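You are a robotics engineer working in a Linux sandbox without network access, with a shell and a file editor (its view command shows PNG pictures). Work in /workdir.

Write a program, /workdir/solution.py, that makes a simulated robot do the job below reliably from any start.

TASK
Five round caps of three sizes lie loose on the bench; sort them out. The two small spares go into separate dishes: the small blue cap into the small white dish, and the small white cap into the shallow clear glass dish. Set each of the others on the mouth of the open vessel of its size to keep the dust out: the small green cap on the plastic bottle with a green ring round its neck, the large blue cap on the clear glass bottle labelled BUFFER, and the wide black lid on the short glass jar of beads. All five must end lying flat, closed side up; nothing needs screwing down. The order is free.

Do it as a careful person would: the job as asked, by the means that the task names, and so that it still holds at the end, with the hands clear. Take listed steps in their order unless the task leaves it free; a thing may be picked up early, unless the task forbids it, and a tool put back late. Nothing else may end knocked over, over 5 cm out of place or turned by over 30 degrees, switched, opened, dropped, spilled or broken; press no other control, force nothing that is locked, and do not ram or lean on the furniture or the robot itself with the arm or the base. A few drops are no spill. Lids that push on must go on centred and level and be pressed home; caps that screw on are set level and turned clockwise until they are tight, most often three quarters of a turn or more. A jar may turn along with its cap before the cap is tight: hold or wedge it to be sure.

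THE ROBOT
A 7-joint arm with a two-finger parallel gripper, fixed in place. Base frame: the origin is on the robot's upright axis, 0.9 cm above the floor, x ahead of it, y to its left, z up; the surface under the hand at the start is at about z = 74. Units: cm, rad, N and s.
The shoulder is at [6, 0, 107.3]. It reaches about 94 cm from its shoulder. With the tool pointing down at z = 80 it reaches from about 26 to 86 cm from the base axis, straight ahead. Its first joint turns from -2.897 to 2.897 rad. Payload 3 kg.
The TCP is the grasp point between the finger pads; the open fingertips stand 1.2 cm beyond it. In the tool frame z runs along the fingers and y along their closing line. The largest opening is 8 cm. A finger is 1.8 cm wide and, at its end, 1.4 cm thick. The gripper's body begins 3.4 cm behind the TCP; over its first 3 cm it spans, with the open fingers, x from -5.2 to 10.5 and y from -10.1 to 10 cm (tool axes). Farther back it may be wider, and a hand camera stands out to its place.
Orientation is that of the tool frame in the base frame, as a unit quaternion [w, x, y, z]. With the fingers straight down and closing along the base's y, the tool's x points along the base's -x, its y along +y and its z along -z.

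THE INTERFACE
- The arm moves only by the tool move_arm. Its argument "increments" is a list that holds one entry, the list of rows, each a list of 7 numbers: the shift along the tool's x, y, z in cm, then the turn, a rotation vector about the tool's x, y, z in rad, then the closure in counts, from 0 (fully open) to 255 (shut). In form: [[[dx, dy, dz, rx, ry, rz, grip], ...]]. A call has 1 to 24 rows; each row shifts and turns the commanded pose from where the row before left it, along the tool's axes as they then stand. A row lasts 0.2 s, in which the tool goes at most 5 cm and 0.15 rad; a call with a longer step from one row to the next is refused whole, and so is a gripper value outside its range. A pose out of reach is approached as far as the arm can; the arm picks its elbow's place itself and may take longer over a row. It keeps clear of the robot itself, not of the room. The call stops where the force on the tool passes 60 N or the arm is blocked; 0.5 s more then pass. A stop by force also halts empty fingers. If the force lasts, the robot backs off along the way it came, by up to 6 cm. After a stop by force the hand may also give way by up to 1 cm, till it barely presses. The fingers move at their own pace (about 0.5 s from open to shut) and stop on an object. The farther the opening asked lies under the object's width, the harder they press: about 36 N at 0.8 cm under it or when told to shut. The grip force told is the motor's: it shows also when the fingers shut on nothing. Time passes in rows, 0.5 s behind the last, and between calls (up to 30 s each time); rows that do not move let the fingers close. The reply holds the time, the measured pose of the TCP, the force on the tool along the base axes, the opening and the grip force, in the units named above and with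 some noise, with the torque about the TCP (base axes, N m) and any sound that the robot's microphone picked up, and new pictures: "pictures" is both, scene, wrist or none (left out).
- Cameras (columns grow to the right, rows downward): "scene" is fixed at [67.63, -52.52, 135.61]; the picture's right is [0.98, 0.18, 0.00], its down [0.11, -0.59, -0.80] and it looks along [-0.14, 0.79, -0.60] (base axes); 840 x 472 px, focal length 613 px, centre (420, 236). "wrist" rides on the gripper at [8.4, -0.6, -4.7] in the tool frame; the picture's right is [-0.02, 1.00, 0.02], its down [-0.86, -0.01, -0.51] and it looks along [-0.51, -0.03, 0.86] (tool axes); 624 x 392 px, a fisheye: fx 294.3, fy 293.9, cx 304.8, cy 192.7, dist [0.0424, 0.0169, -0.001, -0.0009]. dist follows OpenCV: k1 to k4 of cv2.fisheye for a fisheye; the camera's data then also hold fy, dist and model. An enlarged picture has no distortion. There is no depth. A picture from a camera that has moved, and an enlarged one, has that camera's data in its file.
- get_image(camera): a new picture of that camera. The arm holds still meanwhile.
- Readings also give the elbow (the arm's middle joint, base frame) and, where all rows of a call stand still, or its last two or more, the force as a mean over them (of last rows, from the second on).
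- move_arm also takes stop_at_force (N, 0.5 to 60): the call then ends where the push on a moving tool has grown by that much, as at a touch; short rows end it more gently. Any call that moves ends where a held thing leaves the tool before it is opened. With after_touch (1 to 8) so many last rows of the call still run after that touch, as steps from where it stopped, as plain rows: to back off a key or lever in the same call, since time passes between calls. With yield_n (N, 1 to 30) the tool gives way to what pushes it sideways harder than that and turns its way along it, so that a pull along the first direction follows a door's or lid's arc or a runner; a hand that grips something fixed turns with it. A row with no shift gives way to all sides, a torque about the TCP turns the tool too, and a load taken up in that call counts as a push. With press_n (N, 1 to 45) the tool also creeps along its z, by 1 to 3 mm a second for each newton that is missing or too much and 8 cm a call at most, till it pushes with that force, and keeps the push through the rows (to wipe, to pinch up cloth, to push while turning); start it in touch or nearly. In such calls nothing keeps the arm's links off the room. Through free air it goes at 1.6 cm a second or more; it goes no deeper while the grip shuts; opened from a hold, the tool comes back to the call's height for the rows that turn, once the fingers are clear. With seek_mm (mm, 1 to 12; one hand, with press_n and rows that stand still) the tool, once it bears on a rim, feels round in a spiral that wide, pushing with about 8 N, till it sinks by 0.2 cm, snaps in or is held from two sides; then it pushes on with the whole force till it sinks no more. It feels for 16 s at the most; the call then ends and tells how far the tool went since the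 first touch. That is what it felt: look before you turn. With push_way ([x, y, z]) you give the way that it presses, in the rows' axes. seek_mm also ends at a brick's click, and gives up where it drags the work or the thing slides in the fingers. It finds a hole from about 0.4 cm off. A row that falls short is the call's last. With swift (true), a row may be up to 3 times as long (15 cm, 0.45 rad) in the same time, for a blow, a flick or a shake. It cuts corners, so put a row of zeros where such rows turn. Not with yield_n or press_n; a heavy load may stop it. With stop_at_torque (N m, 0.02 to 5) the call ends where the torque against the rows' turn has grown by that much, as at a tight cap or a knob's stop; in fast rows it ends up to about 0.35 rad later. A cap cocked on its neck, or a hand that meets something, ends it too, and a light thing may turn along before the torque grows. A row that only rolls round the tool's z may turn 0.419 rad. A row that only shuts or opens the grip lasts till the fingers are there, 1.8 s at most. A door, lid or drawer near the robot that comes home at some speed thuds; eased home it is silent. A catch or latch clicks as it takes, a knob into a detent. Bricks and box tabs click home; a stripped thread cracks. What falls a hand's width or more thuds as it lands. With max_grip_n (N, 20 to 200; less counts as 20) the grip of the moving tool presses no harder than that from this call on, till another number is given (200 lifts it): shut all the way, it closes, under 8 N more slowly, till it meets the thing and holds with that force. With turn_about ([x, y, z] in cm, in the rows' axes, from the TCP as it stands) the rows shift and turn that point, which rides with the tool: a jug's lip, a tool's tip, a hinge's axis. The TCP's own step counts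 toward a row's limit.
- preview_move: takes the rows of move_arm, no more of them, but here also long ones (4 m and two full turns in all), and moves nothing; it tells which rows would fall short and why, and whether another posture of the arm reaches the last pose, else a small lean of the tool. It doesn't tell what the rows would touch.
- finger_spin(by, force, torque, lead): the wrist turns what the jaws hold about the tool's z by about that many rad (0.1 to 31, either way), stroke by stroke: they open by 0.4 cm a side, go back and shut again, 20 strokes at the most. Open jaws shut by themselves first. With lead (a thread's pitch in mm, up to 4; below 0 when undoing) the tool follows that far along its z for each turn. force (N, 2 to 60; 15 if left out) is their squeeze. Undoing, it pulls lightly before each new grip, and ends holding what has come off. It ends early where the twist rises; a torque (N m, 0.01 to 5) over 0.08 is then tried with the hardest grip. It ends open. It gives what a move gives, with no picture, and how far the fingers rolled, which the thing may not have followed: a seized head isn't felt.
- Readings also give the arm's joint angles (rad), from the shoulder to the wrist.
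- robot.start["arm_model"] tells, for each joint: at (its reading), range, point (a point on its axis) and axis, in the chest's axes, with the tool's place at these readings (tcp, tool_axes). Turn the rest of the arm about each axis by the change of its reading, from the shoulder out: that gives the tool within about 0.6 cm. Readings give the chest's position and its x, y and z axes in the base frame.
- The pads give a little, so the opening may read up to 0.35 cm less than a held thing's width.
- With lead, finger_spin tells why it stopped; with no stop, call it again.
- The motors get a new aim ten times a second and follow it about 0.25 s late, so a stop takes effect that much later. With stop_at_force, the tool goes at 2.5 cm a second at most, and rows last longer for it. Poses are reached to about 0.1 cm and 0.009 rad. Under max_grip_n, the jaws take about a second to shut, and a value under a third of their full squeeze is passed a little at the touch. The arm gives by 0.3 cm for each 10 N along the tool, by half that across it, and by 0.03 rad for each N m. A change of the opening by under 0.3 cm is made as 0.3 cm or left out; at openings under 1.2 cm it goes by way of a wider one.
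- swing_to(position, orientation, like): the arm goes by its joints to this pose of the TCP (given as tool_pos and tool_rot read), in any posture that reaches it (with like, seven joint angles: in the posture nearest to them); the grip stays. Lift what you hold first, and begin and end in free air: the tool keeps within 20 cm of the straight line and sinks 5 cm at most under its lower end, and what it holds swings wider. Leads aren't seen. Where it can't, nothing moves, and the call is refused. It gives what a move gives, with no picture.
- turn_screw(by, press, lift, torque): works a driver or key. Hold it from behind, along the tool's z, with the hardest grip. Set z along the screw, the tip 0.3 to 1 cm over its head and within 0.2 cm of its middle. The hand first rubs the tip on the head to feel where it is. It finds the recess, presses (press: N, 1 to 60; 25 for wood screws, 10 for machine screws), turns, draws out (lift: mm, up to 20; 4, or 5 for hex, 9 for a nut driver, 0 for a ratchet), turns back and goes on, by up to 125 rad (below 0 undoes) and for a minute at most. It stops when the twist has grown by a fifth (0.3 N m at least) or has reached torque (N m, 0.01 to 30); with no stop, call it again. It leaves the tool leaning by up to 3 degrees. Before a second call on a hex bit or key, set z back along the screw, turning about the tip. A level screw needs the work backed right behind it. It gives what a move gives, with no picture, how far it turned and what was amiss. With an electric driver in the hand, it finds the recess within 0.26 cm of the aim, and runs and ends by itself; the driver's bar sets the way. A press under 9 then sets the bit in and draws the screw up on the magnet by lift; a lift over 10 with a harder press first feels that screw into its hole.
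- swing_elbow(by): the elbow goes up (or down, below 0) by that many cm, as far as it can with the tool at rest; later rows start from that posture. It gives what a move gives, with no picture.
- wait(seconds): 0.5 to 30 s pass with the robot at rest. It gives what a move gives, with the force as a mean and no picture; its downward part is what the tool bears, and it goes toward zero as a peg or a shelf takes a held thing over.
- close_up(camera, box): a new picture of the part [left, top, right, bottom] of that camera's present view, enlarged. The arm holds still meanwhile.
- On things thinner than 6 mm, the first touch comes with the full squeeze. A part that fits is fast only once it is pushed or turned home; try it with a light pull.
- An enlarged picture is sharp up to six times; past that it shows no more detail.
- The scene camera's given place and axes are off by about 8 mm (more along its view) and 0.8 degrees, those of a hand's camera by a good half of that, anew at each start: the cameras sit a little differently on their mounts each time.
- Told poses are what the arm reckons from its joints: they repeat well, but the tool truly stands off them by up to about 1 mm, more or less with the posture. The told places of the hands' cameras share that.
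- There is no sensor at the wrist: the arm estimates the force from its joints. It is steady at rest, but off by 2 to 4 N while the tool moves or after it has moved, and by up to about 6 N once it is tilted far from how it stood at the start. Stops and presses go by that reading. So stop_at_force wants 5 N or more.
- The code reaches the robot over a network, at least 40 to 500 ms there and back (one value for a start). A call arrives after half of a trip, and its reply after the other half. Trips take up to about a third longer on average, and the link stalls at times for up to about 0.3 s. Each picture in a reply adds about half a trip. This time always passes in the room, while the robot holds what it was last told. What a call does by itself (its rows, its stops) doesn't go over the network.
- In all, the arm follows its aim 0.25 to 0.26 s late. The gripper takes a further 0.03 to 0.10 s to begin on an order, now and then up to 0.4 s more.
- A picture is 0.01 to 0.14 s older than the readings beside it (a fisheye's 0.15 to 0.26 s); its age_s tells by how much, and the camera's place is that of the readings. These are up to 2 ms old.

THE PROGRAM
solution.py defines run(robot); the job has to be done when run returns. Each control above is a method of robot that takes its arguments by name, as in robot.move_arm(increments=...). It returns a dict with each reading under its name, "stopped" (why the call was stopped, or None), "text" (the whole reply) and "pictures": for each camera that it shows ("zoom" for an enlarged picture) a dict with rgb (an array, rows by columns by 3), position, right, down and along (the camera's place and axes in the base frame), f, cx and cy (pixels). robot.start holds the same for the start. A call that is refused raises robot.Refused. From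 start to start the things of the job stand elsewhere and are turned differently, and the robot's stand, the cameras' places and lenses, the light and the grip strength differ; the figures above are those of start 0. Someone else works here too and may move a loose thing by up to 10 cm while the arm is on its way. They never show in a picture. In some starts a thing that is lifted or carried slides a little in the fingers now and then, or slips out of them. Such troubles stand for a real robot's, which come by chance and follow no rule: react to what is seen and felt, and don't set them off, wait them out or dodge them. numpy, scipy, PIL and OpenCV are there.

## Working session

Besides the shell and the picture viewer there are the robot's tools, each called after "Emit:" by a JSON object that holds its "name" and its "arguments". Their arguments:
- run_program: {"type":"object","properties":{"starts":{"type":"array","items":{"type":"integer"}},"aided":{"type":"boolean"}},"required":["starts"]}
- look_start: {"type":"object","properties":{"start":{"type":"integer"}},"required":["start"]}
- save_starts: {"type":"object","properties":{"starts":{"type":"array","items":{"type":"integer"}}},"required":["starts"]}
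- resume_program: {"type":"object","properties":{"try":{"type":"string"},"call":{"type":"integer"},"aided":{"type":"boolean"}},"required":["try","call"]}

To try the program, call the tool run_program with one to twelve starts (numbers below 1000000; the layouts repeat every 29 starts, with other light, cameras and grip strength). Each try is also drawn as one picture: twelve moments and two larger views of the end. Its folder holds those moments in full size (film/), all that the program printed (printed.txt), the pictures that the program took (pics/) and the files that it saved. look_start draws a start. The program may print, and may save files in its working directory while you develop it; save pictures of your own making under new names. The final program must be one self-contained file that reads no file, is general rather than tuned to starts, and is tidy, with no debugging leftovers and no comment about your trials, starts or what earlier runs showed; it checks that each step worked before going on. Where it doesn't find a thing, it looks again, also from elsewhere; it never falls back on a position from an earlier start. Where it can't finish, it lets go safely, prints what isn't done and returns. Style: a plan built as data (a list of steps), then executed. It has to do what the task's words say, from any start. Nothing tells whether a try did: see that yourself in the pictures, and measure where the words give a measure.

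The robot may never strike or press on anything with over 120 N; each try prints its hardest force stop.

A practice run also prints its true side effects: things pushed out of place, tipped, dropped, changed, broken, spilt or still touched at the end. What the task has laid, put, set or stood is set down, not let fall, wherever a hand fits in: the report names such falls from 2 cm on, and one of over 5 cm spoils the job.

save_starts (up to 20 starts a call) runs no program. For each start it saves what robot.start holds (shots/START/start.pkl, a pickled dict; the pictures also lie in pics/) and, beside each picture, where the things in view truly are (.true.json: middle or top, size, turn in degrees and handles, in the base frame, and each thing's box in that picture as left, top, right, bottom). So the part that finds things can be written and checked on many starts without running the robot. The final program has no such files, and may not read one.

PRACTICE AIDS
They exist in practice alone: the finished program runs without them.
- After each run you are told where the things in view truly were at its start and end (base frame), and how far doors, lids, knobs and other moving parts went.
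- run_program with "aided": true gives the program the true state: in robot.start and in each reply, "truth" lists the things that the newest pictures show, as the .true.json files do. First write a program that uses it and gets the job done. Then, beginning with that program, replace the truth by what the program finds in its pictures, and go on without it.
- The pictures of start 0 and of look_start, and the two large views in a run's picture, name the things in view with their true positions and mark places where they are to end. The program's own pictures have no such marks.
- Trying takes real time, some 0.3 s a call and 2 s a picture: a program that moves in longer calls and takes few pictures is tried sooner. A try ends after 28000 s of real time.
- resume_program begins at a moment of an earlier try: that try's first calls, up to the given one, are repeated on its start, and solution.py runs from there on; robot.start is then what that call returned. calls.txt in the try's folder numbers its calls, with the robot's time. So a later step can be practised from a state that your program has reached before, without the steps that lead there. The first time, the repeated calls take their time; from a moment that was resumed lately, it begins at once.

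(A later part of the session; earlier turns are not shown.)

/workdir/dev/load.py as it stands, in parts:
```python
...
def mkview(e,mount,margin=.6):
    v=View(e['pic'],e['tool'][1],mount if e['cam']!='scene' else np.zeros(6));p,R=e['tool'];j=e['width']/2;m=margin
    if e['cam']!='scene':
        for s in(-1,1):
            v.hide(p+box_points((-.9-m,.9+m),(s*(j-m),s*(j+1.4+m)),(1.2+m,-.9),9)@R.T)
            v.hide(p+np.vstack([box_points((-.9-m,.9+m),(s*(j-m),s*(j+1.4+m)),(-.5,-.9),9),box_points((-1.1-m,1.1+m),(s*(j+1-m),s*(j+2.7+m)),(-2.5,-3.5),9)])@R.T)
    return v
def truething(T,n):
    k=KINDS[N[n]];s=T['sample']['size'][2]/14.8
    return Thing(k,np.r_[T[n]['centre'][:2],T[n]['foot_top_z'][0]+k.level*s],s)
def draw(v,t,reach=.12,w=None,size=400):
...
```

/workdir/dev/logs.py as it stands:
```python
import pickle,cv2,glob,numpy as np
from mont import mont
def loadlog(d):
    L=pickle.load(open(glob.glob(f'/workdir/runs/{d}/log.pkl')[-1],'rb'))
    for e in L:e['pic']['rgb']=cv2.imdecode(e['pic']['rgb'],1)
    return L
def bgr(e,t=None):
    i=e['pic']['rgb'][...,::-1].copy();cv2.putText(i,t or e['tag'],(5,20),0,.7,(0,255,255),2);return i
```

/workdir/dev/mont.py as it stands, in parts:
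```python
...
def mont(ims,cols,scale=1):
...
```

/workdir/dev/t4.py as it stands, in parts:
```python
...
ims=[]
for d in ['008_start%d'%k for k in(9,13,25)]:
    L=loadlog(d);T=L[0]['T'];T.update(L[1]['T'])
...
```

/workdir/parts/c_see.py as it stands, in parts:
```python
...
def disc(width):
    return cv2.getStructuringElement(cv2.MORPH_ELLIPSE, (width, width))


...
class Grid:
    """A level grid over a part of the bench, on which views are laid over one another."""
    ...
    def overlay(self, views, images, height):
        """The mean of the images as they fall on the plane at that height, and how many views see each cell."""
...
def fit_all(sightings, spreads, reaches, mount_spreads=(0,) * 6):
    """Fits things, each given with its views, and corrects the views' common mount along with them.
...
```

View /workdir/dev/m1.png

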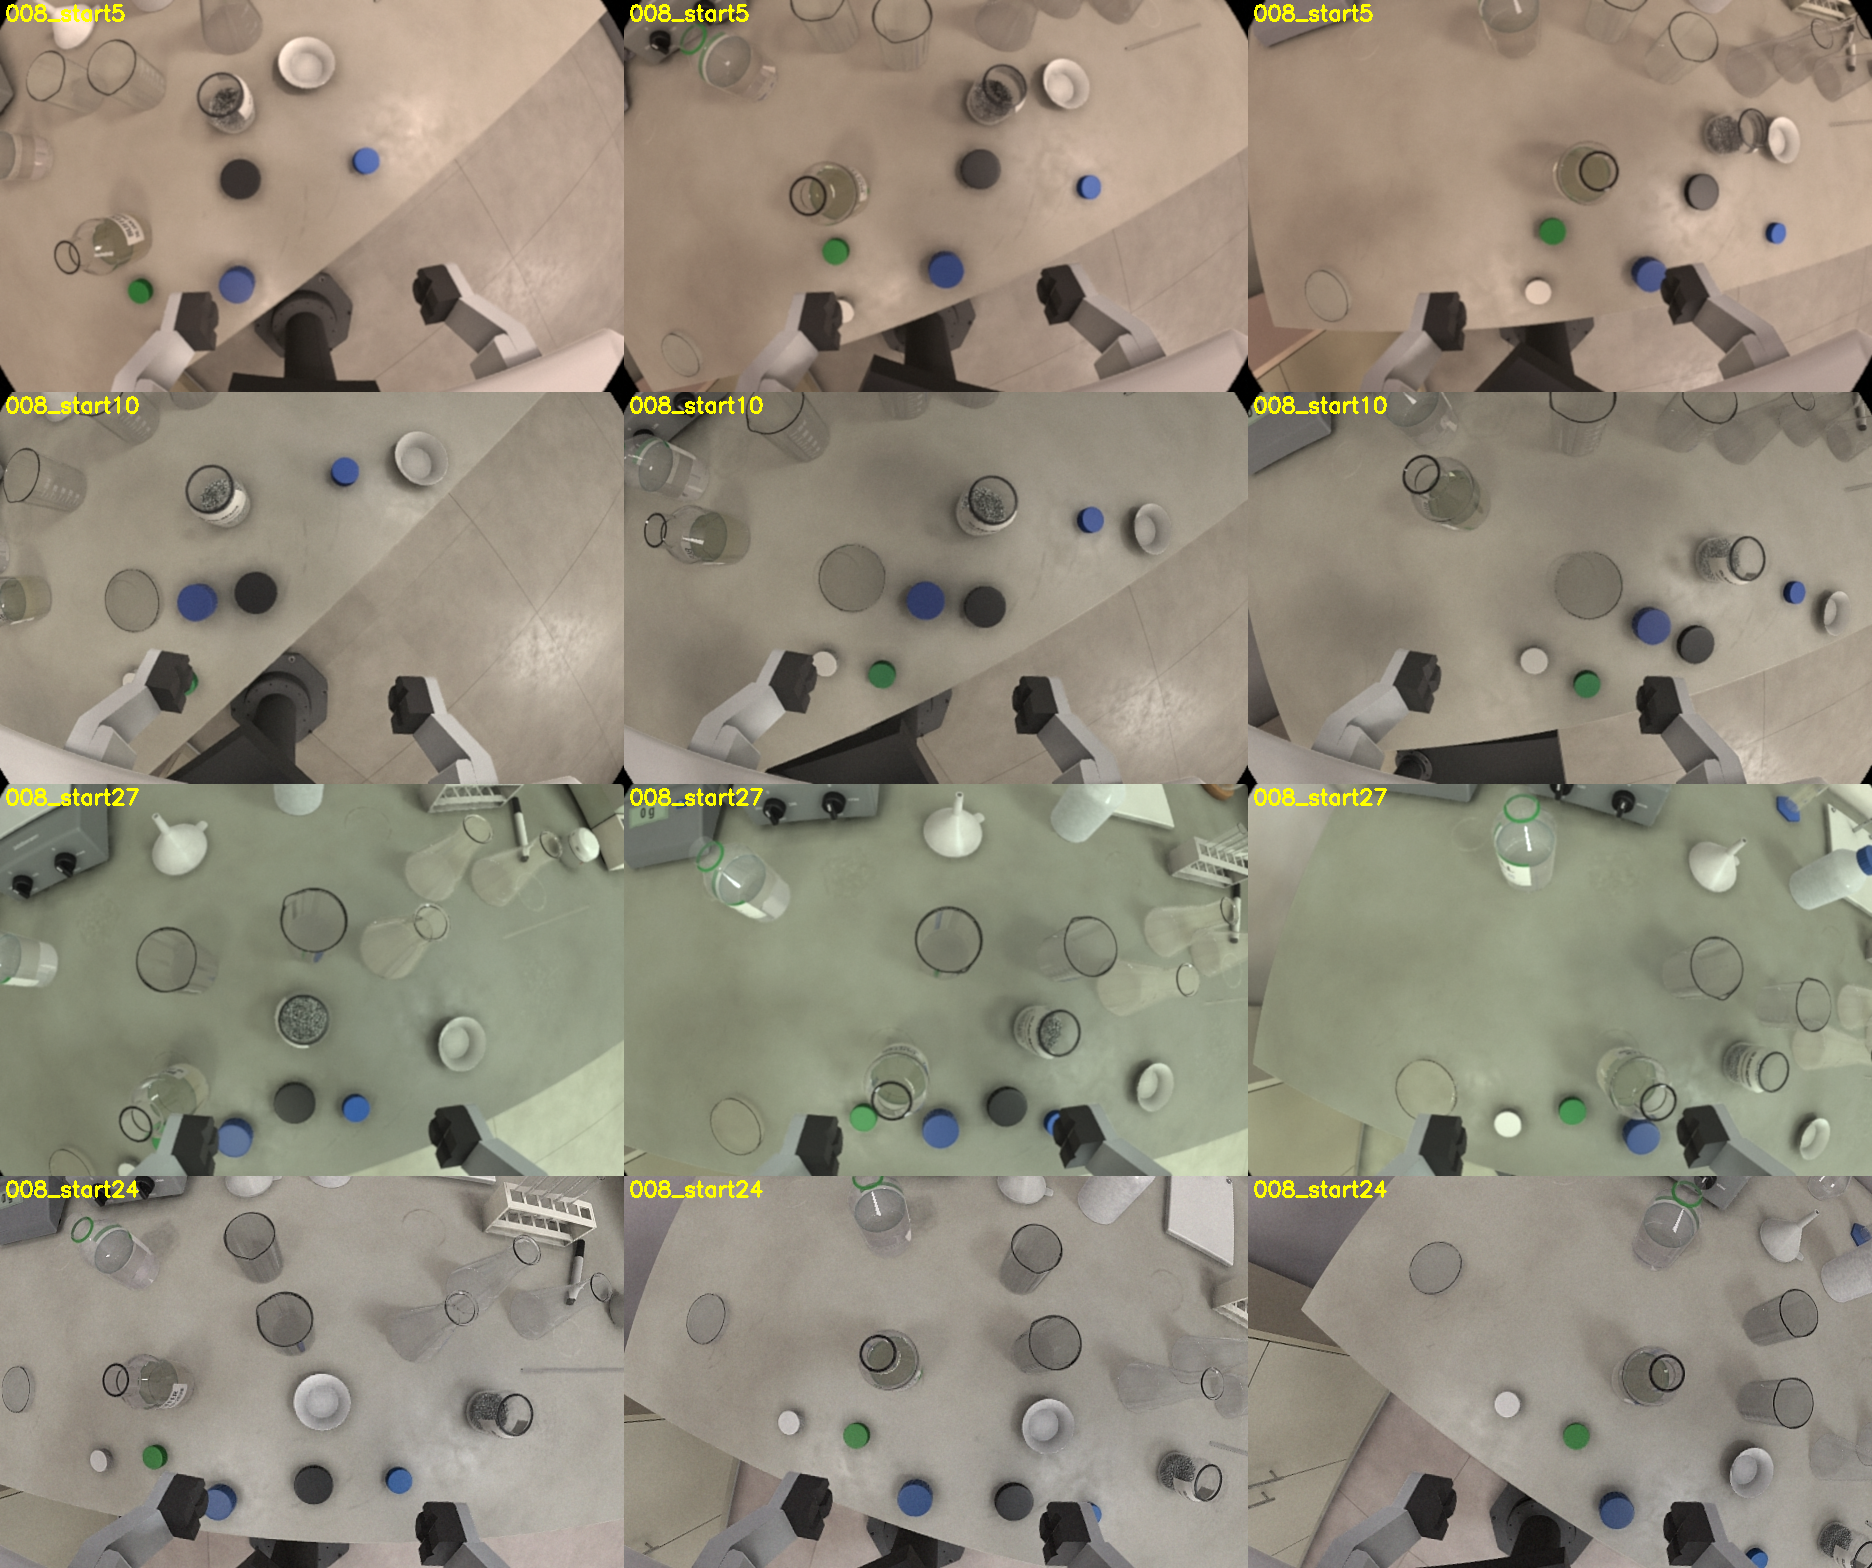

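```bash
cd /workdir/dev; cat > t5.py <<'E'
exec(open('load.py').read())
MS=(.4,.4,.4,.008,.008,.008)
def edge(v):
    g=cv2.GaussianBlur(np.log(v.rgb.mean(2)+8),(0,0),.8)
    return ((cv2.morphologyEx(g,cv2.MORPH_GRADIENT,disc(5))-.05)/.05).clip(0,1).astype(np.float32)*v.usable
def one(d):
    L=loadlog(os.path.basename(d));mount=np.zeros(6);T=L[0]['T'];T.update(L[1]['T'])
    V=[mkview(e,mount) for e in L if e['tag'] in('inner','outer','roll') or (e['tag']=='start' and e['cam']=='wrist')]
    b=T['green']['foot_top_z'][0];s=T['sample']['size'][2]/14.8
    R=fit_all([(truething(T,n),V) for n in N],(1,1,.5,.05,0,0,0),(.7,.5,.3,.2,.12),MS)
    c=np.mean([T[n]['centre'] for n in N],0);t0=time.time()
    grid=Grid(c-55,c+55,.3);E=[edge(v) for v in V];H=0
    for z in np.arange(2,30,.5):
        m,n=grid.overlay(V,E,b+z);H=np.where((m>.85)&(n>4.5),z,H)
    im=cv2.applyColorMap((H*8.5).astype(np.uint8),cv2.COLORMAP_TURBO);im[H==0]=0
    im=cv2.resize(im,None,fx=1.6,fy=1.6,interpolation=0)
    for n,t in T.items():
        p=(np.array(t['centre'][:2])-grid.low)/.3*1.6;cv2.circle(im,tuple(int(x) for x in p),int(t['size'][0]/.6*1.6)+3,(255,255,255),1);cv2.putText(im,n[:6],tuple(int(x) for x in p+[15,-15]),0,.4,(255,255,255),1)
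    print(time.time()-t0)
    return im,(E[3]*255).astype(np.uint8)
from multiprocessing import Pool
with Pool(2) as p:R=p.map(one,['008_start%d'%k for k in(9,12,13,15,24,27,1)])
cv2.imwrite('m1.png',mont([r[0] for r in R]+[R[1][1],R[4][1]],3))
E
python3 t5.py
```

```text
1.582740306854248
1.5197467803955078
1.244471788406372
1.4321832656860352
1.4510498046875
1.2709465026855469
1.2754261493682861
```

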